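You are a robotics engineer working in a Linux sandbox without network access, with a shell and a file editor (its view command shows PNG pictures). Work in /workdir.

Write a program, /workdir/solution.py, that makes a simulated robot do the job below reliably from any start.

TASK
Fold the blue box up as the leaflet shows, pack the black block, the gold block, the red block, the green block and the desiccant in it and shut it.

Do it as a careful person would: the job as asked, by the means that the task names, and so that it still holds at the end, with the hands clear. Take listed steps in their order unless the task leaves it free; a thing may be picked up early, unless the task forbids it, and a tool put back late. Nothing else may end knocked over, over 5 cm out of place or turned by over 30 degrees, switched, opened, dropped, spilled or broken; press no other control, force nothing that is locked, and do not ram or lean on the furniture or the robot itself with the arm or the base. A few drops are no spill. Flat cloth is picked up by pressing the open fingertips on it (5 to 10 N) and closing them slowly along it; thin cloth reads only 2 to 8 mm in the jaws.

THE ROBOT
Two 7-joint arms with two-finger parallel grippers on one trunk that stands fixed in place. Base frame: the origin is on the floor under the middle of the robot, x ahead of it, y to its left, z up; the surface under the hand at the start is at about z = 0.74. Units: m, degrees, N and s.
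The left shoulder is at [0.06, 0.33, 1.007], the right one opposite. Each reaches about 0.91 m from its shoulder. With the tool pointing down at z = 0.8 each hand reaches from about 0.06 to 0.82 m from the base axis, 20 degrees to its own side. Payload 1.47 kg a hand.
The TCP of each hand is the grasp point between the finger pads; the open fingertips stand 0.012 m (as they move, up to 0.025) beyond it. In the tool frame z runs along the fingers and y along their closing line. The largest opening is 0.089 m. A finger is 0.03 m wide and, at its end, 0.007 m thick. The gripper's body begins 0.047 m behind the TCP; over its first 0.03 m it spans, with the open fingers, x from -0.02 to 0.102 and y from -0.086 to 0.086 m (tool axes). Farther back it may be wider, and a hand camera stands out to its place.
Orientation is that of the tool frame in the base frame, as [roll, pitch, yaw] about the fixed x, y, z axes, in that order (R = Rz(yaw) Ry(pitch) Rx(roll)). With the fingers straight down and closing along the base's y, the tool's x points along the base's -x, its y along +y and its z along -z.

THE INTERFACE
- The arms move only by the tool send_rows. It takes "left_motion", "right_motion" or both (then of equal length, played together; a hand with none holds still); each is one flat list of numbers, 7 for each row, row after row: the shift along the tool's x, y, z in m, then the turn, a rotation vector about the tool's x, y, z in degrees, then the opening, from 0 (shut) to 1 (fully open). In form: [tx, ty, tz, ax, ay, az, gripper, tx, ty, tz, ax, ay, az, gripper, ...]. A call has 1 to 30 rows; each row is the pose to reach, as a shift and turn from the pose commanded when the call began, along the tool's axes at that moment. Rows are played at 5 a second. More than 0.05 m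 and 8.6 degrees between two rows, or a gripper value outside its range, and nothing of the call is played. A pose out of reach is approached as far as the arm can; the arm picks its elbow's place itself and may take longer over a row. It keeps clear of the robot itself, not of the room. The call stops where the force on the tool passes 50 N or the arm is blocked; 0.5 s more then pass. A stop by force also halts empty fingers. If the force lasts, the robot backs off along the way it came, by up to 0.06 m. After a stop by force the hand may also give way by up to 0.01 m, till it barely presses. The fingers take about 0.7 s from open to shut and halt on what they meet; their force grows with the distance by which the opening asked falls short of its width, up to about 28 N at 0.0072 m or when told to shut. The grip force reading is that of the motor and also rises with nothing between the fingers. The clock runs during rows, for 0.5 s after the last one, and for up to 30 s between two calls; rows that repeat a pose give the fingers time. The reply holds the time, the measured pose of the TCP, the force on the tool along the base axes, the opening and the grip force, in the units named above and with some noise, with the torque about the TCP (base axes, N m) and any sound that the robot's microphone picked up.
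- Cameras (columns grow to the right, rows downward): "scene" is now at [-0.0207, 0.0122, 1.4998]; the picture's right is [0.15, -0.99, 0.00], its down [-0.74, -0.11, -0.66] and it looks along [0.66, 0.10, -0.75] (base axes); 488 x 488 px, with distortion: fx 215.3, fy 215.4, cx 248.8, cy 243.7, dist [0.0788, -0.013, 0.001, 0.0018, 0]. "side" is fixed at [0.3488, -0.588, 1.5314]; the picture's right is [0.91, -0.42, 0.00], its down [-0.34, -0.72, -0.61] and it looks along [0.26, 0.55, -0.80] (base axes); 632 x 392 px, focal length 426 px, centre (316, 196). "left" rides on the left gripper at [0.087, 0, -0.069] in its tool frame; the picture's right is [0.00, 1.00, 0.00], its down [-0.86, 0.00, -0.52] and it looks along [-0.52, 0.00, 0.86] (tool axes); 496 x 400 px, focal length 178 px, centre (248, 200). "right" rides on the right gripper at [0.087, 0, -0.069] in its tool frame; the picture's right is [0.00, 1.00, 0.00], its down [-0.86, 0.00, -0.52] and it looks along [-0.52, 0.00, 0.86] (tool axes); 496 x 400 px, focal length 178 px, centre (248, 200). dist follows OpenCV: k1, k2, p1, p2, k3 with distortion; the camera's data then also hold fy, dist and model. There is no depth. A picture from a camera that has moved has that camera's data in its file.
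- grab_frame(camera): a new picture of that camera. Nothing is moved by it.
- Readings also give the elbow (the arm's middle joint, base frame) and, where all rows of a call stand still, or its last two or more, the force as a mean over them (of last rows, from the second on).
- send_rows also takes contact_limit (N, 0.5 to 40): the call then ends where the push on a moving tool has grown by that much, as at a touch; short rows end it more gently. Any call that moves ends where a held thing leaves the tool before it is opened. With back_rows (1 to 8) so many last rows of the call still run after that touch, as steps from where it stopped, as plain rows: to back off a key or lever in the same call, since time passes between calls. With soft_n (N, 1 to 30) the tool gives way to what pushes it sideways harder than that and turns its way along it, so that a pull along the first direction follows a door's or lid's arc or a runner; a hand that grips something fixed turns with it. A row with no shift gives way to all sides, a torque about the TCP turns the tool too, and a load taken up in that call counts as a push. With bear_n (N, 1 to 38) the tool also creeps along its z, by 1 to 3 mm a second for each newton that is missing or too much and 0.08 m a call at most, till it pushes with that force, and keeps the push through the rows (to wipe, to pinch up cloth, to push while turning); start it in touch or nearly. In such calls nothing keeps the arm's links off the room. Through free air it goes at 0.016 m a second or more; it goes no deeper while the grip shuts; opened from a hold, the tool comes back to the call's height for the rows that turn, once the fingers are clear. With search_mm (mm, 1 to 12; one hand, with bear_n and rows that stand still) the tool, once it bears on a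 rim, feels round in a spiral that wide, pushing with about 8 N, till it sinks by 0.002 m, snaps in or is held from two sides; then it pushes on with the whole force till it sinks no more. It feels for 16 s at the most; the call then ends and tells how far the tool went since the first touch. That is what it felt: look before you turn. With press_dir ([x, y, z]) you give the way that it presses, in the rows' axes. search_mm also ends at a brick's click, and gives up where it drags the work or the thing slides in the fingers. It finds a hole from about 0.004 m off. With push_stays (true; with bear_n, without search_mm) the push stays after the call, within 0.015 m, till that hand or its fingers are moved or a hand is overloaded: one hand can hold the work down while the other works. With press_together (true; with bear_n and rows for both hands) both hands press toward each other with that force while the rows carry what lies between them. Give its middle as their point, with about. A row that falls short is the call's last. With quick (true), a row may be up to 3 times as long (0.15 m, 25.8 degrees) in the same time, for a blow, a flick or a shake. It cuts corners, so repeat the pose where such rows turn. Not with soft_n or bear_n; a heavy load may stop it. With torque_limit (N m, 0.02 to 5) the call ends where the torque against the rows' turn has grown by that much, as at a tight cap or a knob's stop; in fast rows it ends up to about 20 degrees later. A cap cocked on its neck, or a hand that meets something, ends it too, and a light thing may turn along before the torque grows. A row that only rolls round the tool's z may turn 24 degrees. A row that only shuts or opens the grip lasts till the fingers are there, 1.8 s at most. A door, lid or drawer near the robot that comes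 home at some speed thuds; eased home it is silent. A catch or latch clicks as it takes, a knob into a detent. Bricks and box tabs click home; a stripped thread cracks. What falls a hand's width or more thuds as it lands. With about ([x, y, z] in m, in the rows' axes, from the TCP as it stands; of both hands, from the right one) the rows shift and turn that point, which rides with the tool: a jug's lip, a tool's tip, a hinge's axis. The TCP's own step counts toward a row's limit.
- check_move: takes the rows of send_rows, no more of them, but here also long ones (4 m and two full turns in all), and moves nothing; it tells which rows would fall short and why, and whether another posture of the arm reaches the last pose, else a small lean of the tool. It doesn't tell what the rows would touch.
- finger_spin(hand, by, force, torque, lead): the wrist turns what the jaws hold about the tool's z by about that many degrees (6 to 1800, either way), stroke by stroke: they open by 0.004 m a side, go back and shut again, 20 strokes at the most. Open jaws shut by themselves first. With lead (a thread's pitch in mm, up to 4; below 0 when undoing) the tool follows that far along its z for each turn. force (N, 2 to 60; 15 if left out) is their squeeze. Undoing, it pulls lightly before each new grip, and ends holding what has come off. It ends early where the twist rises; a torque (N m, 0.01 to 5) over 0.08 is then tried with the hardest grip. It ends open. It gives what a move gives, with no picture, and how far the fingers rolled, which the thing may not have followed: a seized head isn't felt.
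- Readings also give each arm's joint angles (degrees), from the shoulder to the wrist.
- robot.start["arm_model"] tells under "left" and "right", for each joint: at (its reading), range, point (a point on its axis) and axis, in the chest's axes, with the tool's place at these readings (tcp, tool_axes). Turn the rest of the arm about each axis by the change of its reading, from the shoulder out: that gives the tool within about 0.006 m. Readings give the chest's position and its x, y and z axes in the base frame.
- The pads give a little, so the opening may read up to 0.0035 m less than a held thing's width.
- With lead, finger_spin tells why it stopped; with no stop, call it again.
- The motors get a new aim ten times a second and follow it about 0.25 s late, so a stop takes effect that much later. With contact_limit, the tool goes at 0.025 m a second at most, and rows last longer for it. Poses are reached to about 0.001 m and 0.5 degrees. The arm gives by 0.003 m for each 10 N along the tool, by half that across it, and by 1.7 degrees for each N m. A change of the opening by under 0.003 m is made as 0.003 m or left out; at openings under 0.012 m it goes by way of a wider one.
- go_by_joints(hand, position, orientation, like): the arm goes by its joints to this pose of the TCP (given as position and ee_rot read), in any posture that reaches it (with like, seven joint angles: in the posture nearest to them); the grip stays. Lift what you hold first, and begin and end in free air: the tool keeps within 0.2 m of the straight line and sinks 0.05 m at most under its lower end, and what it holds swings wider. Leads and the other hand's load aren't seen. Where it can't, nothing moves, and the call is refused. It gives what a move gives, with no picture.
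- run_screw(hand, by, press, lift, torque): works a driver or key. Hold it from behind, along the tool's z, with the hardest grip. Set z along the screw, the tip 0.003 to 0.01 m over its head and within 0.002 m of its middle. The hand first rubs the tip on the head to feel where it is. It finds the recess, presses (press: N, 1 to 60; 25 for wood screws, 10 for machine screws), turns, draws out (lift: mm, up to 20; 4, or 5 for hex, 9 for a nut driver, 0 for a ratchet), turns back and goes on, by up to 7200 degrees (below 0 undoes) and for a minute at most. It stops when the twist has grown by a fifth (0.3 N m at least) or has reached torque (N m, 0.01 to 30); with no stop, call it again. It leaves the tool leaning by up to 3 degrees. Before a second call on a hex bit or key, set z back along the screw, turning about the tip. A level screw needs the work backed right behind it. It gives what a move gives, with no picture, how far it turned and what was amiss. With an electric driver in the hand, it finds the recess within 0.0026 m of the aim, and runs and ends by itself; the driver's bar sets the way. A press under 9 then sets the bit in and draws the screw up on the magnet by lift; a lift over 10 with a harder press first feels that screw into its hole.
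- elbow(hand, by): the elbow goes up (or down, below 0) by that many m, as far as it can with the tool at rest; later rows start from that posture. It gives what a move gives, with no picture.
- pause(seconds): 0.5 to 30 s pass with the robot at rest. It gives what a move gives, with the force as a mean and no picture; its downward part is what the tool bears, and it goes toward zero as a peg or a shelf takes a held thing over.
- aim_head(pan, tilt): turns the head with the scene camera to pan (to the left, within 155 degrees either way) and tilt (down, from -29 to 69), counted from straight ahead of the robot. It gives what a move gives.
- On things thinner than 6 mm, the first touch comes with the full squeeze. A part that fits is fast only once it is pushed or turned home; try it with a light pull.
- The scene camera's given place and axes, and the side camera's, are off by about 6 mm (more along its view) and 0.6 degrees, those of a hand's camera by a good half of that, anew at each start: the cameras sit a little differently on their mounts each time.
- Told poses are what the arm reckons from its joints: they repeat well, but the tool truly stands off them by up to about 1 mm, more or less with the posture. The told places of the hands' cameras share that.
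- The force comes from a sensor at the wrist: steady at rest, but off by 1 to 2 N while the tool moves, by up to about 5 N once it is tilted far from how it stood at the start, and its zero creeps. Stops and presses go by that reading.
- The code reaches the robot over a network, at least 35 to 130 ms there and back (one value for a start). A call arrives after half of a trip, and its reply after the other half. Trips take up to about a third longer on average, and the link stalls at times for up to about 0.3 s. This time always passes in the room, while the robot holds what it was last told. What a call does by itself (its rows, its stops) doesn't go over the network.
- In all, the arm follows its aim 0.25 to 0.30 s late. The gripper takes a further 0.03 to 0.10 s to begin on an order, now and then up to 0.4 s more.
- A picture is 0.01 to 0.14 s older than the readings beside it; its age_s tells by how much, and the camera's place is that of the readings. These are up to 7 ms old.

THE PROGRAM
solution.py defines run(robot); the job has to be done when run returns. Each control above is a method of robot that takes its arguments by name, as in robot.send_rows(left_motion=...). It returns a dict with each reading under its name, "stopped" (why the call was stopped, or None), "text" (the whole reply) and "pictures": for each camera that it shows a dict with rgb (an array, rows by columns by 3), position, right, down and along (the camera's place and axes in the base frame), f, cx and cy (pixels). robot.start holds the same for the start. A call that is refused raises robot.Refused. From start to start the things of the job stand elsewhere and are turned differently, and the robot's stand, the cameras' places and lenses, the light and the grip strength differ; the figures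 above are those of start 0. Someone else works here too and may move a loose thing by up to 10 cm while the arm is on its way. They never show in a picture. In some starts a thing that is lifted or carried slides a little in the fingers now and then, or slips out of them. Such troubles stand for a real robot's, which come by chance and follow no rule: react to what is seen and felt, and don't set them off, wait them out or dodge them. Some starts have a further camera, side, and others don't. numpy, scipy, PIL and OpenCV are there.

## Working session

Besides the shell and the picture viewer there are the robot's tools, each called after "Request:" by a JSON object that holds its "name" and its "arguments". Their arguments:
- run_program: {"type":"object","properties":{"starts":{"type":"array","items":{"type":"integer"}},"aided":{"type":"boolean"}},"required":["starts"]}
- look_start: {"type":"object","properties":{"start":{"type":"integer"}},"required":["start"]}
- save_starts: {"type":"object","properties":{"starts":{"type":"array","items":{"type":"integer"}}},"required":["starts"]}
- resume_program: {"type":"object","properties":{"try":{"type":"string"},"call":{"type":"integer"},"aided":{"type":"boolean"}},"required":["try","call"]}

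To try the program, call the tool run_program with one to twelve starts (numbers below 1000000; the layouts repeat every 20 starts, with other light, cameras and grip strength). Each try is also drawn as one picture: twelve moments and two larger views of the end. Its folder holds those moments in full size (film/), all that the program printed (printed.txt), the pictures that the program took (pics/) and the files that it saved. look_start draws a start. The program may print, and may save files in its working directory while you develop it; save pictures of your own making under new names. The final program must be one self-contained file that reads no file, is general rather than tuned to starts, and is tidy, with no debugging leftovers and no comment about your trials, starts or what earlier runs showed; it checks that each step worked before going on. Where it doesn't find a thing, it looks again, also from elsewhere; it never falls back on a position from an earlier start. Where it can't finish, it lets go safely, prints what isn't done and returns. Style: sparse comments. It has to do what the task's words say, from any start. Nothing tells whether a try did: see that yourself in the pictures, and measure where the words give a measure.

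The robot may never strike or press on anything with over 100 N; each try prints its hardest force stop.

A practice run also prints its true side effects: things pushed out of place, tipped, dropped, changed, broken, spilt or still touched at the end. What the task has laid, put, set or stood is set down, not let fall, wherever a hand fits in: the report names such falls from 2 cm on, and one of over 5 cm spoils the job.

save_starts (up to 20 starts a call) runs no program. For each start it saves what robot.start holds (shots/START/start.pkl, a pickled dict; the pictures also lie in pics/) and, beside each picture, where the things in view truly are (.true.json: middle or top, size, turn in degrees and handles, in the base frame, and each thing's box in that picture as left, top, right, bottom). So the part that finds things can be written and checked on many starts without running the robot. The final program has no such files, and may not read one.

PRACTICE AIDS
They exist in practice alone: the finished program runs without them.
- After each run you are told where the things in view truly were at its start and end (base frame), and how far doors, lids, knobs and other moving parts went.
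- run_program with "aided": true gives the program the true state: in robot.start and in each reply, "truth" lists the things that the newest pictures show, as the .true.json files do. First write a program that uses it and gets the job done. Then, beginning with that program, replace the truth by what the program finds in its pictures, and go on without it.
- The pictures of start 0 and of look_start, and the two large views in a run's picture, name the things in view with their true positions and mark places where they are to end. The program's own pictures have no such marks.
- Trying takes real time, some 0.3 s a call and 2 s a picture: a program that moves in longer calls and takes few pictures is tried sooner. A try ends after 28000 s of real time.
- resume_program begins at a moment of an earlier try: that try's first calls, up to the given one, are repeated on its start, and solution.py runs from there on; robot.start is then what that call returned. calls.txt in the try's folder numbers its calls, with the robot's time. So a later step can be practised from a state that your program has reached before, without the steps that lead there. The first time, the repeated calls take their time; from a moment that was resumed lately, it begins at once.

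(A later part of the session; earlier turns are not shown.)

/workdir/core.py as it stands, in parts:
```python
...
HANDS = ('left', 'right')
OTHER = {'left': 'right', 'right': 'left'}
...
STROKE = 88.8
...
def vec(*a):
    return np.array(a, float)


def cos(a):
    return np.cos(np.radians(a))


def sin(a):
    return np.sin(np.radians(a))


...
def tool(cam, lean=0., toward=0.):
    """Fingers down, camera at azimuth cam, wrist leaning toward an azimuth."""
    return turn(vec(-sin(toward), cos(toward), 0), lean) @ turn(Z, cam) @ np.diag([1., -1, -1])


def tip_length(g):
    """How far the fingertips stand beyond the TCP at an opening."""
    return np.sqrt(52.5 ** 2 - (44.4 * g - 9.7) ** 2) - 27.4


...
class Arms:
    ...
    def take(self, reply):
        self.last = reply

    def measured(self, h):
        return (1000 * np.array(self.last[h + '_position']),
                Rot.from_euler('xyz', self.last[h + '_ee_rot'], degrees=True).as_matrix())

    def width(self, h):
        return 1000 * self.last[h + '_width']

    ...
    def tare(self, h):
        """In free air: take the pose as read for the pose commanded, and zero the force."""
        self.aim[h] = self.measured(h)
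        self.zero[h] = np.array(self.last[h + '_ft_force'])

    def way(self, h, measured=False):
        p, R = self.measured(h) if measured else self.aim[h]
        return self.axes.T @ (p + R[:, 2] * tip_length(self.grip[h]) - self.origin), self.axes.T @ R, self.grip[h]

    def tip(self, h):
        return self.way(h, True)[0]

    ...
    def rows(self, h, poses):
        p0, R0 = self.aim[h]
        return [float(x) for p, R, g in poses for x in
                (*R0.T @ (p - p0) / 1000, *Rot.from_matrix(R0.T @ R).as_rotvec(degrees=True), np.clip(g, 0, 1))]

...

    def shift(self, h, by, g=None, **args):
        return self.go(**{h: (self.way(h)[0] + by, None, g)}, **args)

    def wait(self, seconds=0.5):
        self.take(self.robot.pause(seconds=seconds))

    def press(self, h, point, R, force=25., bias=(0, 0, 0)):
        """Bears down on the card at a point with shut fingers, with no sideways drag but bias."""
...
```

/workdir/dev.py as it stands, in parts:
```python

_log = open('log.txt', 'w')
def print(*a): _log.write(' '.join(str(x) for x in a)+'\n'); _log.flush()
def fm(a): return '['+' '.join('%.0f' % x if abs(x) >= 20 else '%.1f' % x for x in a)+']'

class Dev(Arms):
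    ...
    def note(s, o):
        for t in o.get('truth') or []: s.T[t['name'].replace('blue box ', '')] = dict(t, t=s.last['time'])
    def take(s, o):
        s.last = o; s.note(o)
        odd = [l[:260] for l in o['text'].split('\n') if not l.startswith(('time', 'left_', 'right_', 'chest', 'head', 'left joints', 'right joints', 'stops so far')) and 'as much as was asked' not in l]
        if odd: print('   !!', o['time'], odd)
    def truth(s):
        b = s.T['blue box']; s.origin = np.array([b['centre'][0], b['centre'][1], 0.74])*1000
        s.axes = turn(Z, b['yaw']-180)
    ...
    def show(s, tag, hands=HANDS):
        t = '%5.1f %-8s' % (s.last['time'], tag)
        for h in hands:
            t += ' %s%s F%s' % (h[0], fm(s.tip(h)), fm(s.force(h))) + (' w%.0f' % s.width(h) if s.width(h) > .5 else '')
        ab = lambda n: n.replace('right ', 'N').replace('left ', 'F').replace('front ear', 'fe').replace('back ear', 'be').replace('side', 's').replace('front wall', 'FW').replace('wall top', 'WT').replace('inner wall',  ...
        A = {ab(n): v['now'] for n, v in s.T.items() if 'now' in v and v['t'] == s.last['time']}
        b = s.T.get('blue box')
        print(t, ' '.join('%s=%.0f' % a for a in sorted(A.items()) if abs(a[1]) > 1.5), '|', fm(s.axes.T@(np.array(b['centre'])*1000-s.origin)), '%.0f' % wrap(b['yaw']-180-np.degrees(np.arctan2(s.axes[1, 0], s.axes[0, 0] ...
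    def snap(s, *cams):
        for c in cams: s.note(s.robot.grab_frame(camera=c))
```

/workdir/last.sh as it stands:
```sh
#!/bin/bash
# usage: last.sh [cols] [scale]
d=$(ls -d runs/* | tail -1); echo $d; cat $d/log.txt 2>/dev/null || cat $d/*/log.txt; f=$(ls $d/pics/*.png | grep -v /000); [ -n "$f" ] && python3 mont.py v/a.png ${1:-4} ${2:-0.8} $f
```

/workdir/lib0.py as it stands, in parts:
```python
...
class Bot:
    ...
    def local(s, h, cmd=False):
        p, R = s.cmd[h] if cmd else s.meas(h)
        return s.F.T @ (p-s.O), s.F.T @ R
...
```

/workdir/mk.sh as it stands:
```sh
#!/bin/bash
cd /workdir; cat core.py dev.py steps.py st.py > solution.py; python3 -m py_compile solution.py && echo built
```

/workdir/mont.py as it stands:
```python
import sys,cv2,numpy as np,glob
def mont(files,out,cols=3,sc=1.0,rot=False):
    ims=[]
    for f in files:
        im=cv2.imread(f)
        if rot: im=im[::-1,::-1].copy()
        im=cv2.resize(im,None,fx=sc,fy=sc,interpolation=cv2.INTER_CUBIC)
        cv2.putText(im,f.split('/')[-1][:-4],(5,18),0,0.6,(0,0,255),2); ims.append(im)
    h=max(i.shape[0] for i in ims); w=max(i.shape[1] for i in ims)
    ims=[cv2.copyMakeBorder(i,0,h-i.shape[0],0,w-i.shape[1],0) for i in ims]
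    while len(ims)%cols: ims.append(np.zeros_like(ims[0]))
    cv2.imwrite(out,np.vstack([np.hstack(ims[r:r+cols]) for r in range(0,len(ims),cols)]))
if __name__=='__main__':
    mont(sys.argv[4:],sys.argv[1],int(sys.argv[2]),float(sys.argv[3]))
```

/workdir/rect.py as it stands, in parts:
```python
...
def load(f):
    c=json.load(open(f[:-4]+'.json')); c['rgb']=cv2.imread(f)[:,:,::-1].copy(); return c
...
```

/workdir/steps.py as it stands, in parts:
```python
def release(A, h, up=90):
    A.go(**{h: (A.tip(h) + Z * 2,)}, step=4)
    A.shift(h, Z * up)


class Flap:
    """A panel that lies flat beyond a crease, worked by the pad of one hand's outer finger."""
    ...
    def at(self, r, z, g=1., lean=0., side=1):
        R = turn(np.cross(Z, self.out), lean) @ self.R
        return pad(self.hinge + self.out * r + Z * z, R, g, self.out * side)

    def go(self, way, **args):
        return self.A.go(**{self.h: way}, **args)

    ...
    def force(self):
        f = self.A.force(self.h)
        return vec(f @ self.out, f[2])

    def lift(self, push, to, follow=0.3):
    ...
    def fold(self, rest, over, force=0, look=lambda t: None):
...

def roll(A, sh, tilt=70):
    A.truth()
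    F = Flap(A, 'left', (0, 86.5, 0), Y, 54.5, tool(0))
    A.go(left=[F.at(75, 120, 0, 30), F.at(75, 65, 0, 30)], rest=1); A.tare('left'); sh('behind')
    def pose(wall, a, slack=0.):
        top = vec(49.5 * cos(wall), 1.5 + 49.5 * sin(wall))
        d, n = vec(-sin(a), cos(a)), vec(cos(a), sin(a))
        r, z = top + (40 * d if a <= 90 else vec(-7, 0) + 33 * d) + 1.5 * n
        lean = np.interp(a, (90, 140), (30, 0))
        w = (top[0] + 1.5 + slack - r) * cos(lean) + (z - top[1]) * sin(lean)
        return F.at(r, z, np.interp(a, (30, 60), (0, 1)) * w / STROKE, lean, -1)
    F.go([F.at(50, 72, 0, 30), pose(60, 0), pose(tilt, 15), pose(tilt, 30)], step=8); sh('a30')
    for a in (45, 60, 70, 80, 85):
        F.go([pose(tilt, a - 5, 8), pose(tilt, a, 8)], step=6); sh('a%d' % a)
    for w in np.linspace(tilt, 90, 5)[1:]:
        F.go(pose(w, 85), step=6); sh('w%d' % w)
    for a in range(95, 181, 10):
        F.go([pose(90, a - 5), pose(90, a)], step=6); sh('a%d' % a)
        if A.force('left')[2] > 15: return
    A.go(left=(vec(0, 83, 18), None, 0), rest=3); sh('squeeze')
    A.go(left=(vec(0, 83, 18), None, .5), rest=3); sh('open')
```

```bash
cd /workdir && grep -n -E " (210.6|213|214)\.?[0-9]* s" runs/029_start12/calls.txt; python3 - <<'E'
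s=open('core.py').read()
a=s.index("    def go(self"); b=s.index("    def shift(")
s=s[:a]+'''    def go(self, step=35., twist=8., rest=0, carrying=False, **args):
        """True if the whole way was played."""
        poses = self.poses({h: args.pop(h) for h in HANDS if h in args}, step, twist)
        poses = {h: p + p[-1:] * rest for h, p in poses.items()}
        done, count = 0, max(map(len, poses.values()))
        while done < count:
            part = {h: p[done:done + 24] for h, p in poses.items()}
            self.take(self.robot.send_rows(**{h + '_motion': self.rows(h, p) for h, p in part.items()}, **args))
            stop = self.last['stopped']
            row = re.search(r'row (\\d+)', stop or '')
            played = min(int(row.group(1)) if row else 24, 24, count - done)
            for h, p in part.items():
                self.aim[h] = self.measured(h) if stop else p[-1][:2]
                self.grip[h] = p[played - 1][2]
            if stop and (carrying or 'held thing' not in stop):
                return False
            done += played
            if stop and done == count:
                return self.go(step, twist, 0, True, **{h: self.local(*p[-1]) for h, p in poses.items()}, **args)
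        return True

'''+s[b:]
a=s.index("    def way(self"); b=s.index("    def tip(")
s=s[:a]+'''    def local(self, p, R, g):
        return self.axes.T @ (p + R[:, 2] * tip_length(g) - self.origin), self.axes.T @ R, g

    def way(self, h, measured=False):
        return self.local(*self.measured(h) if measured else self.aim[h], self.grip[h])

'''+s[b:]
open('core.py','w').write(s)
s=open('steps.py').read()
a=s.index("def roll(")
s=s[:a]+'''def logger(A, h, *names):
    def sh(t):
        print('%5.1f' % A.last['time'], t, fm(A.tip(h)), fm(A.force(h)), 'w%.1f' % A.width(h), *['%.0f' % A.T[k]['now'] if k in A.T and A.T[k]['t'] == A.last['time'] else '-' for k in names])
    return sh


def roll(A):
    sh = logger(A, 'left', 'front wall', 'wall top', 'inner wall', 'right side', 'left side', 'right front ear', 'left front ear')
    A.truth()
    F = Flap(A, 'left', (0, 0, 0), Y, 0, tool(0))
    A.go(left=[F.at(162, 120, 0, 25), F.at(162, 65, 0, 25)], rest=1); A.tare('left'); sh('behind')
    def pose(a):
        wall = np.interp(a, (120, 165, 185), (72, 82, 89))
        top = vec(86.5 + 49.5 * cos(wall), 1.5 + 49.5 * sin(wall))
        bend = wall + np.interp(a, (120, 165, 225), (45, 70, 85))
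        r, z = top + 7 * vec(cos(bend), sin(bend)) + 37 * vec(cos(a), sin(a)) + 1.5 * vec(sin(a), -cos(a))
        lean = np.interp(a, (180, 225), (25, 0))
        face = 88.5 + 45 * cos(wall) + np.interp(a, (135, 165), (8, 0))
        return F.at(r, z, np.interp(a, (120, 150), (0, 1)) * (face - r) / cos(lean) / STROKE, lean, -1)
    F.go([F.at(136, 72, 0, 25), F.at(112, 85, 0, 25), pose(105), pose(120)], step=8); sh('a120')
    for a in range(135, 226, 15):
        F.go([pose(a - 10), pose(a - 5), pose(a)], step=6); sh('a%d' % a)
        if A.force('left')[2] > 25: return
    F.go([F.at(50, 7, 38.5 / STROKE, 0, -1)], step=5, rest=1); sh('down')
    for w in (28, 20, 14, 9, 0):
        F.go([F.at(88 if w else 83.3, 7, w / STROKE, 0, 1)], step=3, rest=2); sh('w%d' % w)
    for k in range(3):
        A.shift('left', Z * 1.5, rest=2); sh('up')
    A.go(left=(vec(0, 83, 12), None, .5), rest=3); sh('open')
'''
open('steps.py','w').write(s)
E
cat > st.py <<'E'

def run(robot):
    A = Dev(robot); A.grip['right'] = 0; A.truth(); A.show('start')
    A.shift('right', Z * 15); A.press('right', (0, -50, 3), tool(0, 30, -90), 15)
    roll(A)
    A.snap('right', 'left'); A.show('end')
E
./mk.sh
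```

```text
126:126 210.6 s send_rows
127:127 213.0 s send_rows
128:128 214.8 s send_rows
built
```

Request:
{"name": "resume_program", "arguments": {"try": "029_start12", "call": 128, "aided": true}}

```text
start 12: the program ran to its end; ended at 259 s after 30 calls; force stops 0; side effects: sb box is still touched; picture: runs/030_start12/film.png
truly, at the start (base frame, m): blue box middle [0.525, 0.058, 0.741], turned 175.0 degrees; black block middle [0.732, 0.325, 0.758], turned 167.0 degrees; blue box inside top [0.525, 0.057, 0.743], turned 175.0 degrees; gold block middle [0.73, 0.235, 0.758], turned -101.0 degrees; red block middle [0.747, 0.068, 0.758], turned -102.0 degrees; green block middle [0.732, -0.123, 0.758], turned 12.0 degrees; desiccant middle [0.752, -0.053, 0.754], turned -65.0 degrees; blue box right lid wing middle [0.41, -0.153, 0.741], turned to 0.0 degrees (shut 90.0, open 0.0); blue box lid middle [0.506, -0.158, 0.741], turned to 0.0 degrees (shut 90.0, open 0.0); blue box right back ear middle [0.409, -0.043, 0.741], turned to 0.0 degrees (shut 90.0, open 0.0); blue box back wall middle [0.515, -0.053, 0.741], turned to -0.0 degrees (shut 90.0, open 0.0); blue box lid flap middle [0.497, -0.259, 0.741], turned to 0.0 degrees (shut 90.0, open 0.0); blue box left lid wing middle [0.601, -0.17, 0.741], turned to 0.0 degrees (shut 90.0, open 0.0); blue box right front ear middle [0.429, 0.18, 0.741], turned to -0.0 degrees (shut 90.0, open 0.0); blue box left back ear middle [0.621, -0.061, 0.741], turned to 0.0 degrees (shut 90.0, open 0.0); blue box right side middle [0.419, 0.068, 0.741], turned to 0.0 degrees (shut 90.0, open 0.0)
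truly, at the end (base frame, m): blue box middle [0.534, 0.06, 0.741], turned 176.0 degrees; black block middle [0.732, 0.325, 0.758], turned 167.0 degrees; blue box inside top [0.533, 0.058, 0.743], turned 176.0 degrees; gold block middle [0.73, 0.235, 0.758], turned -101.0 degrees; red block middle [0.747, 0.068, 0.758], turned -102.0 degrees; green block middle [0.732, -0.123, 0.758], turned 12.0 degrees; desiccant middle [0.752, -0.053, 0.754], turned -65.0 degrees; blue box inner wall middle [0.539, 0.14, 0.768], turned to 104.0 degrees (shut 90.0, open 0.0); blue box front wall middle [0.539, 0.147, 0.766], turned to 89.6 degrees (shut 90.0, open 0.0); blue box wall top middle [0.539, 0.143, 0.791], turned to 74.9 degrees (shut 90.0, open 0.0); blue box right front ear middle [0.486, 0.147, 0.767], turned to 89.6 degrees (shut 90.0, open 0.0); blue box back wall middle [0.527, -0.051, 0.742], turned to 0.5 degrees (shut 90.0, open 0.0); blue box left front ear middle [0.592, 0.14, 0.767], turned to 89.6 degrees (shut 90.0, open 0.0); blue box left back ear middle [0.583, -0.032, 0.767], turned to 79.4 degrees (shut 90.0, open 0.0); blue box right back ear middle [0.473, -0.025, 0.767], turned to 78.5 degrees (shut 90.0, open 0.0); blue box left side middle [0.616, 0.055, 0.766], turned to 88.5 degrees (shut 90.0, open 0.0)
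truly, parts that move: blue box right lid wing turns from 90 (shut) to 0 (open) degrees: 0 at the start, 0 to 0 on the way, 0 at the end; blue box lid turns from 90 (shut) to 0 (open) degrees: 0 at the start, 0 to 0 on the way, -0 at the end; blue box right back ear turns from 90 (shut) to 0 (open) degrees: 0 at the start, -27.3 to 140.6 on the way, 78.5 at the end; blue box back wall turns from 90 (shut) to 0 (open) degrees: -0 at the start, -0 to 0.5 on the way, 0.5 at the end; blue box lid flap turns from 90 (shut) to 0 (open) degrees: 0 at the start, 0 to 0 on the way, 0 at the end; blue box left lid wing turns from 90 (shut) to 0 (open) degrees: 0 at the start, 0 to 0 on the way, 0 at the end; blue box right front ear turns from 90 (shut) to 0 (open) degrees: -0 at the start, -27.3 to 142.7 on the way, 89.6 at the end; blue box left back ear turns from 90 (shut) to 0 (open) degrees: 0 at the start, -21.7 to 142.3 on the way, 79.4 at the end
```

```bash
cd /workdir && ./last.sh 2 1
```

```text
runs/030_start12
214.8 start    l[1.1 98 125] F[0.0 0.0 -0.3] w89 r[1.5 -50 3.6] F[-4.1 -2.0 29] FW=40 Fbe=80 Ffe=78 Fs=79 IW=3 Nbe=79 Ns=80 WT=33 | [0.0 0.0 1.0] 0  
225.8 behind [-0.5 162 64] [0.0 0.0 0.0] w0.0 38 32 3 80 79 - 78
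229.0 a120 [0.7 82 89] [0.8 1.2 0.9] w0.0 71 46 7 - 78 85 85
230.2 a135 [0.0 80 79] [0.6 0.6 1.5] w21.3 75 53 9 - 78 86 86
231.5 a150 [0.3 81 66] [0.8 0.3 2.3] w46.5 78 60 13 - 79 87 87
232.7 a165 [0.6 73 58] [-0.4 0.3 4.0] w46.8 83 63 16 - 81 94 95
233.9 a180 [0.8 67 48] [0.7 -0.5 4.5] w50.4 89 66 19 - 84 103 104
235.1 a195 [1.0 66 41] [0.9 -0.8 3.9] w46.5 91 76 21 - 88 100 101
236.9 a210 [0.6 68 34] [0.0 -0.1 2.3] w42.3 89 94 20 - 90 92 92
238.1 a225 [1.0 71 30] [0.0 1.1 5.1] w36.0 89 98 30 - 90 91 91
240.2 down [0.2 69 7.6] [-0.2 -0.5 0.1] w39.9 89 97 42 - 90 90 90
242.4 w28 [0.3 75 8.3] [0.7 2.4 -0.5] w28.8 89 97 58 - 90 90 90
244.0 w20 [0.6 77 8.7] [0.8 -1.5 -0.5] w24.3 89 93 68 - 90 90 90
245.8 w14 [0.8 81 9.7] [-1.5 -1.5 2.0] w17.7 89 77 92 - 89 90 90
247.0 w9 [0.8 85 10.0] [-0.4 2.4 1.6] w9.3 90 72 108 - 88 90 90
253.0 w0 [0.8 85 10.6] [-0.9 2.9 3.9] w9.3 90 72 108 - 88 90 90
254.2 up [0.8 85 10.6] [0.8 2.8 -0.8] w9.3 90 72 108 - 88 90 90
255.4 up [0.8 85 10.6] [1.8 2.3 -2.9] w9.3 90 72 108 - 88 90 90
256.7 up [0.7 85 10.7] [3.6 2.0 -6.5] w9.3 90 72 108 - 88 90 90
259.1 open [0.2 83 13.3] [0.4 0.1 -0.2] w44.1 90 75 104 - 88 90 90
259.1 end      l[0.2 83 13.3] F[0.4 0.1 -0.2] w44 r[3.1 -50 3.2] F[-3.0 -2.4 17.3] FW=90 Fbe=79 Ffe=90 Fs=88 IW=104 Nbe=78 Nfe=90 WT=75 | [1.9 1.1 1.0] 0  
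```

View /workdir/v/a.png

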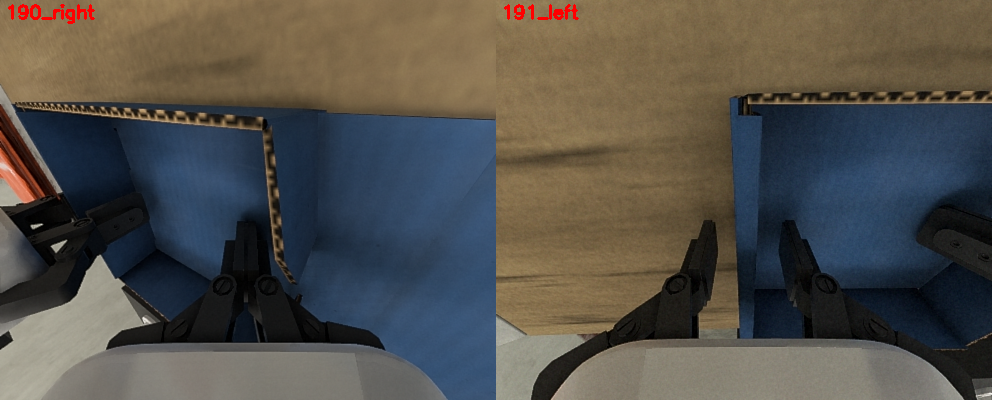

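```bash
cd /workdir && python3 mont.py v/a.png 2 1.6 runs/003_start3/pics/{021_left,024_left}.png
```

```text
(no output)
```

View /workdir/v/a.png

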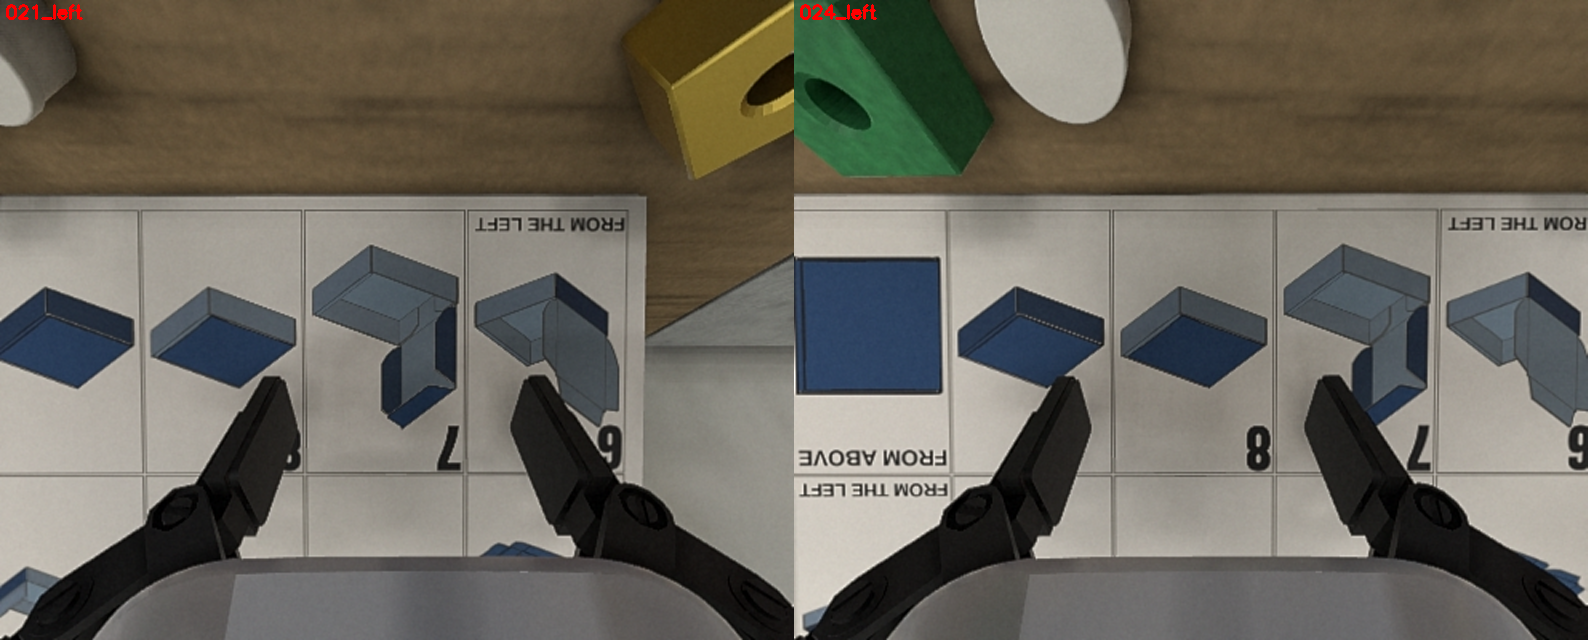

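```bash
cd /workdir && tail -3 runs/030_start12/calls.txt; cat >> steps.py <<'E'


def seat(A):
    sh = logger(A, 'left', 'front wall', 'wall top', 'inner wall', 'right side', 'left side')
    A.go(left=[(vec(0, 83, 70), tool(0), .5), (vec(0, 80, 60), tool(0), 0)], rest=1); A.tare('left')
    for z in range(54, 36, -2):
        A.go(left=(vec(0, 80, z),), rest=1); sh('z%d' % z)
        if A.force('left')[2] > 26: break
    A.shift('left', Z * 40); sh('free')


def crease(A, hand, R, spot, Rh, hinge, out, length, over, force=0):
    holder = OTHER[hand]
    hinge = vec(*hinge, 0)
    A.go(**{holder: (vec(*spot, 100), Rh, 0), hand: (hinge + out * (length - 30) + Z * 110, R, 1)})
    A.press(holder, (*spot, 3), Rh, 28, bias=out * -4); A.show('press'); A.truth()
    F = Flap(A, hand, hinge, out, length, R)
    a = F.lift(12, 42)
    A.wait(1.5)
    F.fold(0.6 * (a - 13), over, force, lambda t: A.show(t, [hand])); A.shift(hand, Z * 70)
    release(A, holder); A.show('done'); A.truth()


def lid_edges(A):
    A.go(left=((0, -50, 130), tool(0, 30, 90), 0), right=((0, -230, 130), tool(90), 1))
    crease(A, 'right', tool(90, 4, 180), (30, -205), tool(0, 30, 80), (-77.5, -230), -X, 41, 155)
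    A.go(left=((-40, -100, 150), tool(0, 30, 110), 0), right=((0, -260, 130), tool(0), 1))
    A.go(left=((-60, -120, 150), tool(-90, 25, 150), 0), right=((80, -260, 130), tool(-90), 1))
    crease(A, 'right', tool(-90, 4, 0), (-40, -205), tool(-90, 25, 150), (77.5, -230), X, 41, 155)
    A.go(left=((-20, -130, 150), tool(0, 30, 90), 0), right=((30, -300, 130), tool(0), 1))
    crease(A, 'right', tool(0, 4, -90), (0, -190), tool(0, 30, 90), (0, -298.5), -Y, 41.5, 175)
E
cat > st.py <<'E'

def run(robot):
    A = Dev(robot); A.grip['right'] = 0; A.truth(); A.show('start')
    release(A, 'right'); A.truth()
    seat(A)
    A.go(right=((0, -200, 130), tool(0), 1))
    lid_edges(A)
    A.snap('right', 'left', 'side'); A.show('end')
E
./mk.sh
```

```text
156 259.1 s send_rows
157 259.1 s grab_frame
158 259.2 s grab_frame
built
```

Request:
{"name": "resume_program", "arguments": {"try": "030_start12", "call": 189, "aided": true}}

```text
refused: call: 1 to 158 in that try
```

```bash
cd /workdir && ./last.sh 3 1 | sed -E 's/ (F|N)(be|fe|s)=[0-9-]+//g'
```

```text
runs/030_start12
214.8 start    l[1.1 98 125] F[0.0 0.0 -0.3] w89 r[1.5 -50 3.6] F[-4.1 -2.0 29] FW=40 IW=3 WT=33 | [0.0 0.0 1.0] 0  
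225.8 behind [-0.5 162 64] [0.0 0.0 0.0] w0.0 38 32 3 80 79 - 78
229.0 a120 [0.7 82 89] [0.8 1.2 0.9] w0.0 71 46 7 - 78 85 85
230.2 a135 [0.0 80 79] [0.6 0.6 1.5] w21.3 75 53 9 - 78 86 86
231.5 a150 [0.3 81 66] [0.8 0.3 2.3] w46.5 78 60 13 - 79 87 87
232.7 a165 [0.6 73 58] [-0.4 0.3 4.0] w46.8 83 63 16 - 81 94 95
233.9 a180 [0.8 67 48] [0.7 -0.5 4.5] w50.4 89 66 19 - 84 103 104
235.1 a195 [1.0 66 41] [0.9 -0.8 3.9] w46.5 91 76 21 - 88 100 101
236.9 a210 [0.6 68 34] [0.0 -0.1 2.3] w42.3 89 94 20 - 90 92 92
238.1 a225 [1.0 71 30] [0.0 1.1 5.1] w36.0 89 98 30 - 90 91 91
240.2 down [0.2 69 7.6] [-0.2 -0.5 0.1] w39.9 89 97 42 - 90 90 90
242.4 w28 [0.3 75 8.3] [0.7 2.4 -0.5] w28.8 89 97 58 - 90 90 90
244.0 w20 [0.6 77 8.7] [0.8 -1.5 -0.5] w24.3 89 93 68 - 90 90 90
245.8 w14 [0.8 81 9.7] [-1.5 -1.5 2.0] w17.7 89 77 92 - 89 90 90
247.0 w9 [0.8 85 10.0] [-0.4 2.4 1.6] w9.3 90 72 108 - 88 90 90
253.0 w0 [0.8 85 10.6] [-0.9 2.9 3.9] w9.3 90 72 108 - 88 90 90
254.2 up [0.8 85 10.6] [0.8 2.8 -0.8] w9.3 90 72 108 - 88 90 90
255.4 up [0.8 85 10.6] [1.8 2.3 -2.9] w9.3 90 72 108 - 88 90 90
256.7 up [0.7 85 10.7] [3.6 2.0 -6.5] w9.3 90 72 108 - 88 90 90
259.1 open [0.2 83 13.3] [0.4 0.1 -0.2] w44.1 90 75 104 - 88 90 90
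259.1 end      l[0.2 83 13.3] F[0.4 0.1 -0.2] w44 r[3.1 -50 3.2] F[-3.0 -2.4 17.3] FW=90 IW=104 WT=75 | [1.9 1.1 1.0] 0  
```

Request:
{"name": "resume_program", "arguments": {"try": "030_start12", "call": 156, "aided": true}}

```text
start 12: the program ran to its end; ended at 405 s after 90 calls; force stops 6, the hardest at 69 N; side effects: sb box right back ear is still touched; picture: runs/031_start12/film.png
truly, at the start (base frame, m): blue box middle [0.525, 0.058, 0.741], turned 175.0 degrees; black block middle [0.732, 0.325, 0.758], turned 167.0 degrees; blue box inside top [0.525, 0.057, 0.743], turned 175.0 degrees; gold block middle [0.73, 0.235, 0.758], turned -101.0 degrees; red block middle [0.747, 0.068, 0.758], turned -102.0 degrees; green block middle [0.732, -0.123, 0.758], turned 12.0 degrees; desiccant middle [0.752, -0.053, 0.754], turned -65.0 degrees; blue box right lid wing middle [0.41, -0.153, 0.741], turned to 0.0 degrees (shut 90.0, open 0.0); blue box lid middle [0.506, -0.158, 0.741], turned to 0.0 degrees (shut 90.0, open 0.0); blue box right back ear middle [0.409, -0.043, 0.741], turned to 0.0 degrees (shut 90.0, open 0.0); blue box back wall middle [0.515, -0.053, 0.741], turned to -0.0 degrees (shut 90.0, open 0.0); blue box lid flap middle [0.497, -0.259, 0.741], turned to 0.0 degrees (shut 90.0, open 0.0); blue box left lid wing middle [0.601, -0.17, 0.741], turned to 0.0 degrees (shut 90.0, open 0.0); blue box right front ear middle [0.429, 0.18, 0.741], turned to -0.0 degrees (shut 90.0, open 0.0); blue box left back ear middle [0.621, -0.061, 0.741], turned to 0.0 degrees (shut 90.0, open 0.0); blue box right side middle [0.419, 0.068, 0.741], turned to 0.0 degrees (shut 90.0, open 0.0)
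truly, at the end (base frame, m): blue box middle [0.575, 0.057, 0.741], turned 170.0 degrees; black block middle [0.732, 0.325, 0.758], turned 167.0 degrees; blue box inside top [0.575, 0.056, 0.743], turned 170.0 degrees; gold block middle [0.73, 0.235, 0.758], turned -101.0 degrees; red block middle [0.747, 0.068, 0.758], turned -102.0 degrees; green block middle [0.732, -0.123, 0.758], turned 12.0 degrees; desiccant middle [0.752, -0.053, 0.754], turned -65.0 degrees; blue box right back ear middle [0.508, -0.014, 0.765], turned to 91.9 degrees (shut 90.0, open 0.0); blue box right side middle [0.496, 0.072, 0.766], turned to 91.6 degrees (shut 90.0, open 0.0); blue box back wall middle [0.556, -0.052, 0.741], turned to 0.0 degrees (shut 90.0, open 0.0); blue box left back ear middle [0.614, -0.039, 0.766], turned to 79.3 degrees (shut 90.0, open 0.0); blue box right lid wing middle [0.442, -0.143, 0.742], turned to 1.0 degrees (shut 90.0, open 0.0); blue box lid middle [0.537, -0.156, 0.742], turned to -0.0 degrees (shut 90.0, open 0.0); blue box wall top middle [0.59, 0.14, 0.791], turned to 90.4 degrees (shut 90.0, open 0.0); blue box inner wall middle [0.589, 0.136, 0.766], turned to 88.7 degrees (shut 90.0, open 0.0); blue box left side middle [0.656, 0.043, 0.766], turned to 89.3 degrees (shut 90.0, open 0.0)
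truly, parts that move: blue box right lid wing turns from 90 (shut) to 0 (open) degrees: 0 at the start, 0 to 1.4 on the way, 1 at the end; blue box lid turns from 90 (shut) to 0 (open) degrees: 0 at the start, -0.1 to 0.1 on the way, -0 at the end; blue box right back ear turns from 90 (shut) to 0 (open) degrees: 0 at the start, 0 to 107 on the way, 91.9 at the end; blue box back wall turns from 90 (shut) to 0 (open) degrees: -0 at the start, -0.1 to 0.5 on the way, 0 at the end; blue box lid flap turns from 90 (shut) to 0 (open) degrees: 0 at the start, 0 to 0.1 on the way, 0.1 at the end; blue box left lid wing turns from 90 (shut) to 0 (open) degrees: 0 at the start, 0 to 0.3 on the way, 0.3 at the end; blue box right front ear turns from 90 (shut) to 0 (open) degrees: -0 at the start, -0 to 102.9 on the way, 89.6 at the end; blue box left back ear turns from 90 (shut) to 0 (open) degrees: 0 at the start, 0 to 79.5 on the way, 79.3 at the end
```

```bash
cd /workdir && ./last.sh 3 1 | sed -E 's/ (F|N)(be|fe|s)=[0-9-]+//g'
```

```text
runs/031_start12
259.1 start    l[-1.8 82 13.6] F[0.0 -0.1 0.1] w44 r[1.3 -50 3.3] F[-3.2 -3.2 31] FW=90 IW=104 WT=75 | [0.0 0.0 1.0] 0  
263.9 z54 [-0.2 80 55] [0.0 -0.4 0.5] w0.0 90 76 103 - 88
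264.9 z52 [0.4 80 54] [-0.4 -0.7 3.5] w0.0 90 79 100 - 89
   !! 265.9 ['heard: click, click']
265.9 z50 [0.5 80 54] [-2.4 -0.5 7.6] w0.0 90 81 98 - 89
267.0 z48 [0.6 80 54] [-1.9 -0.0 9.2] w0.0 90 81 98 - 89
268.0 z46 [0.6 80 53] [-3.7 0.4 13.3] w0.0 90 81 98 - 89
269.0 z44 [0.6 79 53] [-5.3 0.3 16.8] w0.0 90 82 97 - 89
270.0 z42 [0.7 79 53] [-8.1 0.0 20] w0.0 90 86 93 89 -
271.0 z40 [1.0 79 52] [-8.0 0.8 23] w0.0 90 89 90 89 -
272.0 z38 [1.1 78 52] [-9.5 1.2 26] w0.0 90 90 89 89 -
273.0 free [-0.3 80 78] [-0.3 -0.1 0.5] w0.0 89 91 88 - 89
288.8 press    l[38 -208 5.1] F[-1.4 -2.2 24] r[-95 -231 94] F[0.1 -0.1 -0.2] w89 | [6.2 -2.6 2.0] 1  
   !! 290.2 ['stopped in row 4 (right hand): the force on the tool passed its limit at 50 N (the readings are from after the stop); the commanded pose is now the measured one']
  edge [36 0.3] [5.1 3.1]
  lift -1:5,-3.2 -0:2,3.9
297.6 rel      r[-68 -230 6.3] F[0.9 1.1 -3.3] w89 | [5.9 1.3 2.0] 1  
302.0 85       r[-62 -230 51] F[0.7 0.9 -3.2] w31 | [5.9 1.3 2.0] 1  
304.6 over     r[-14.0 -227 28] F[-8.8 1.6 3.6] w31 | [6.9 1.4 2.0] 1  
311.2 back     r[-72 -229 50] F[0.5 1.0 -3.3] w31 | [5.9 1.3 2.0] 1  
315.6 done     l[33 -210 120] F[0.2 -0.4 -0.5] r[-72 -230 120] F[0.5 1.2 -3.2] w31 | [5.9 1.3 2.0] 1  
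   !! 317.3 ['stopped in row 6 (right hand): the force on the tool passed its limit at 69 N (the readings are from after the stop) (hand on the other arm); the commanded pose is now the measured one']
   !! 318.7 ['stopped in row 4 (right hand): the force on the tool passed its limit at 64 N (the readings are from after the stop) (hand on the other arm); the commanded pose is now the measured one']
   !! 320.2 ['stopped in row 5 (right hand): the force on the tool passed its limit at 60 N (the readings are from after the stop) (hand on the other arm); the commanded pose is now the measured one']
   !! 322.7 ['left hand out of reach, approached as far as the arm can: row 5 (row 5: the arm would meet the other arm; short by 0.007 m and 3.0 degrees)']
   !! 323.5 ['left hand out of reach, approached as far as the arm can: row 1 (row 1: the arm would meet the other arm; short by 0.005 m and 2.0 degrees)']
   !! 326.5 ['left hand out of reach, approached as far as the arm can: row 1 (row 1: the arm would meet the other arm; short by 0.009 m and 0.0 degrees)']
   !! 327.3 ['left hand out of reach, approached as far as the arm can: row 1 (row 1: the arm would meet the other arm; short by 0.009 m and 0.0 degrees)']
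   !! 328.1 ['left hand out of reach, approached as far as the arm can: row 1 (row 1: the arm would meet the other arm; short by 0.009 m and 0.0 degrees)']
   !! 329.0 ['left hand out of reach, approached as far as the arm can: row 1 (row 1: the arm would meet the other arm; short by 0.009 m and 0.0 degrees)']
   !! 329.8 ['left hand out of reach, approached as far as the arm can: row 1 (row 1: the arm would meet the other arm; short by 0.009 m and 0.0 degrees)']
329.8 press    l[2.6 -185 90] F[3.7 2.4 0.7] r[-80 -175 116] F[-18.9 8.3 -15.2] w67 | [0.0 0.0 2.0] 0  
   !! 330.6 ['right hand out of reach, approached as far as the arm can: row 1 (row 1: the arm would meet the other arm; short by 0.01 m and 8.0 degrees)']
   !! 331.8 ['right hand out of reach, approached as far as the arm can: row 3 (row 3: the arm would meet the other arm; short by 0.006 m and 4.0 degrees)']
   !! 332.7 ['right hand out of reach, approached as far as the arm can: row 1 (row 1: the arm would meet the other arm; short by 0.003 m and 2.0 degrees)']
   !! 333.5 ['right hand out of reach, approached as far as the arm can: row 1 (row 1: the arm would meet the other arm; short by 0.003 m and 2.0 degrees)']
   !! 334.5 ['right hand out of reach, approached as far as the arm can: row 2 (row 2: the arm would meet the other arm; short by 0.005 m and 0.0 degrees)']
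  edge [-129 134] [-2.4 2.1]
  lift 73:1,-2.9
   !! 337.4 ['right hand out of reach, approached as far as the arm can: row 1 (row 1: the arm would meet the other arm; short by 0.008 m and 0.0 degrees)']
   !! 338.2 ['right hand out of reach, approached as far as the arm can: row 1 (row 1: the arm would meet the other arm; short by 0.008 m and 0.0 degrees)']
338.2 rel      r[-81 -173 122] F[-2.2 3.1 1.7] w88 | [0.0 0.0 2.0] 0  
   !! 339.1 ['right hand out of reach, approached as far as the arm can: row 1 (row 1: the arm would meet the other arm; short by 0.005 m and 0.0 degrees)']
339.1 85       r[-77 -174 109] F[-2.4 2.9 1.8] w88 | [0.0 0.0 2.0] 0  
   !! 340.4 ['right hand out of reach, approached as far as the arm can: row 1 (row 1: the arm would meet the other arm; short by 0.004 m and 0.0 degrees)']
340.4 over     r[-77 -174 110] F[-2.5 3.2 2.0] w31 | [0.0 0.0 2.0] 0  
   !! 345.0 ['right hand out of reach, approached as far as the arm can: row 2 (row 2: the arm would meet the other arm; short by 0.007 m and 0.0 degrees)']
345.0 back     r[-77 -174 110] F[-2.5 3.1 1.6] w31 | [0.0 0.0 2.0] 0  
   !! 345.8 ['right hand out of reach, approached as far as the arm can: row 1 (row 1: the arm would meet the other arm; short by 0.035 m and 0.0 degrees)']
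354.8 done     l[105 -126 248] F[-16.3 9.3 -11.4] r[-65 -179 118] F[19.7 -6.7 12.2] w31 | [0.0 0.0 2.0] 0  
   !! 364.5 ['left hand out of reach, approached as far as the arm can: row 12 (row 12: the arm would meet the other arm; short by 0.007 m and 2.0 degrees)']
   !! 365.3 ['left hand out of reach, approached as far as the arm can: row 1 (row 1: the arm would meet the other arm; short by 0.007 m and 0.0 degrees)']
   !! 366.1 ['left hand out of reach, approached as far as the arm can: row 1 (row 1: the arm would meet the other arm; short by 0.009 m and 0.0 degrees)']
   !! 366.9 ['left hand out of reach, approached as far as the arm can: row 1 (row 1: the arm would meet the other arm; short by 0.009 m and 0.0 degrees)']
   !! 367.8 ['left hand out of reach, approached as far as the arm can: row 1 (row 1: the arm would meet the other arm; short by 0.009 m and 0.0 degrees)']
   !! 368.6 ['left hand out of reach, approached as far as the arm can: row 1 (row 1: the arm would meet the other arm; short by 0.009 m and 0.0 degrees)']
   !! 369.4 ['left hand out of reach, approached as far as the arm can: row 1 (row 1: the arm would meet the other arm; short by 0.009 m and 0.0 degrees)']
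369.4 press    l[28 -181 51] F[-0.1 -0.2 0.0] r[-64 -56 105] F[19.6 -6.6 11.7] w89 WT=91 | [0.0 0.0 2.0] 0  
   !! 378.2 ['stopped in row 7 (left hand): the force on the tool passed its limit at 50 N (the readings are from after the stop) (hand on the other arm); the commanded pose is now the measured one']
  edge [-176 2.9] [0.5 0.9]
  lift 3:0,-0.9
   !! 381.3 ['right hand out of reach, approached as far as the arm can: row 2 (row 2: the arm would meet the other arm; short by 0.002 m and 4.0 degrees)']
381.3 rel      r[-41 -107 7.6] F[-2.7 6.8 -2.7] w88 | [0.2 -5.0 1.0] 1  
   !! 385.7 ['the right wrist leant on something, up to 30 N']
385.7 85       r[-53 -102 49] F[0.9 6.6 -8.2] w30 | [21 -7.3 1.0] -1  
   !! 389.4 ['stopped in row 16 (right hand): the force on the tool passed its limit at 56 N (the readings are from after the stop); the commanded pose is now the measured one']
389.4 over     r[-78 -93 45] F[-1.4 -1.3 1.4] w32 | [14.2 -5.5 1.0] -2  
   !! 394.9 ['right hand out of reach, approached as far as the arm can: row 4 (row 4: the arm would meet the other arm; short by 0.008 m and 5.0 degrees)']
394.9 back     r[-54 -69 38] F[-2.9 -2.2 9.1] w34 | [31 5.1 1.0] -7  
   !! 396.3 ['right hand out of reach, approached as far as the arm can: row 1 (row 1: the arm would meet the other arm; short by 0.026 m and 0.0 degrees)', 'stopped in row 2 (right hand): the held thing left the tool; the commanded pose is now the measured one']
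   !! 397.1 ['right hand out of reach, approached as far as the arm can: row 1 (row 1: the arm would meet the other arm; short by 0.012 m and 7.0 degrees)']
404.9 done     l[89 -231 233] F[0.1 0.0 -0.4] r[-56 -70 44] F[-0.9 -0.0 0.6] w31 IW=89 WT=90 | [34 2.2 1.0] -8  
404.9 end      l[87 -223 233] F[0.1 0.0 -0.4] r[-79 -84 44] F[-0.9 -0.2 0.6] w31 IW=89 WT=90 | [0.0 0.0 1.0] 0  
```

```bash
cd /workdir && ls runs/031_start12/film; python3 mont.py v/a.png 3 0.8 $(ls runs/031_start12/film/*.png | sed -n 1,9p)
```

```text
00_213s.png
01_226s.png
02_238s.png
03_253s.png
04_267s.png
05_281s.png
06_314s.png
07_332s.png
08_351s.png
09_371s.png
10_393s.png
11_405s.png
```

View /workdir/v/a.png

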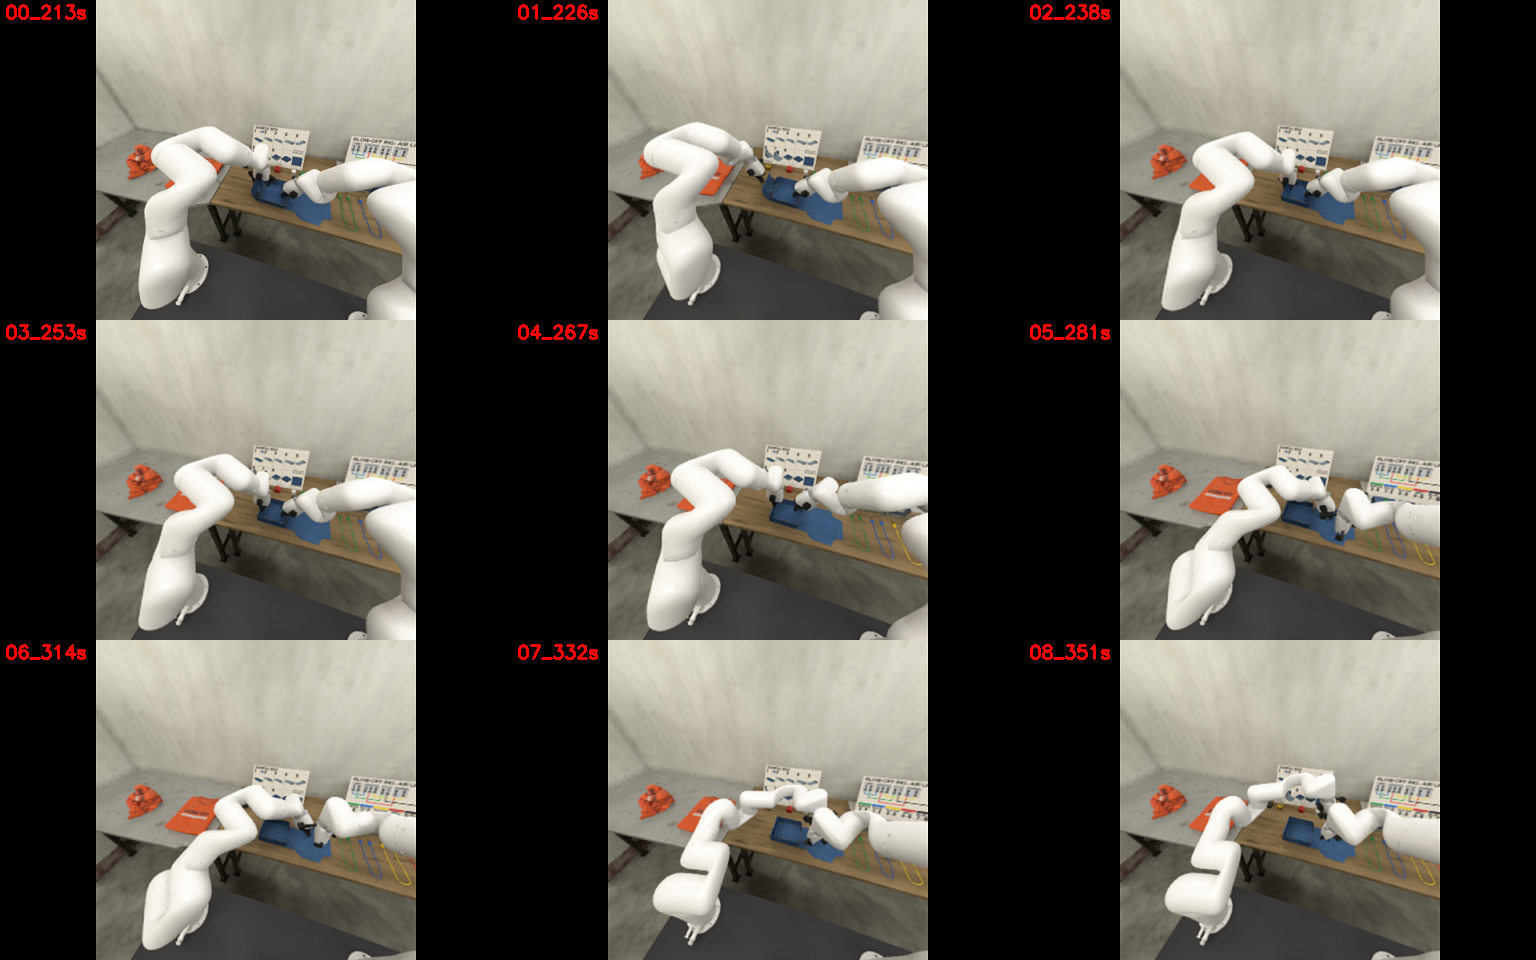

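```bash
cd /workdir && python3 - <<'E'
s=open('dev.py').read()
s=s.replace("""        s.last = o; s.note(o)
""","""        s.last = o; s.note(o)
        pickle.dump({k: v for k, v in o.items() if k not in ('pictures',)} | {'frame': (s.origin, s.axes)}, _rec); _rec.flush()
""")
s=s.replace("_log = open('log.txt', 'w')","import pickle\n_log = open('log.txt', 'w'); _rec = open('rec.pkl', 'wb')")
open('dev.py','w').write(s)
E
cat > kin.py <<'E'
import pickle,numpy as np,glob,sys
from scipy.spatial.transform import Rotation as Rot
M=pickle.load(open('shots/0/start.pkl','rb'))['arm_model']
def fk(h,q):
    m=M[h]; R=np.eye(3); t=np.zeros(3); P=[];Ax=[]
    for i in range(7):
        p=R@np.array(m['point'][i])+t; a=R@np.array(m['axis'][i]); a/=np.linalg.norm(a); P.append(p);Ax.append(a)
        Q=Rot.from_rotvec(a*np.radians(q[i]-m['at'][i])).as_matrix(); R=Q@R; t=Q@(t-p)+p
    o=np.array([0,0,1.007])
    return np.array(P)+o,np.array(Ax),R@np.array(m['tcp'])+t+o,R@np.array(m['tool_axes']).T
def rec(d):
    f=open(d+'/rec.pkl','rb');o=[]
    try:
        while 1:o.append(pickle.load(f))
    except EOFError: return o
if __name__=='__main__':
    d=sorted(glob.glob('runs/*'))[-1]
    t0,t1=map(float,sys.argv[1:3])
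    for o in rec(d):
        if t0<=o['time']<=t1:
            print(o['time'],*[h[0]+str(np.round(o[h+'_joint angles']).astype(int)) + str(np.round(1000*np.array(o[h+'_position'])).astype(int)) for h in sys.argv[3:]], (o['stopped'] or '')[:30])
E
cat > st.py <<'E'

def run(robot):
    A = Dev(robot); A.grip['right'] = 0; A.truth(); A.show('start')
    release(A, 'right'); A.truth()
    seat(A)
    A.go(right=((0, -200, 130), tool(0), 1))
    A.go(left=((0, -50, 130), tool(0, 30, 90), 0), right=((0, -230, 130), tool(90), 1))
    crease(A, 'right', tool(90, 4, 180), (30, -205), tool(0, 30, 80), (-77.5, -230), -X, 41, 155)
E
./mk.sh
```

```text
built
```

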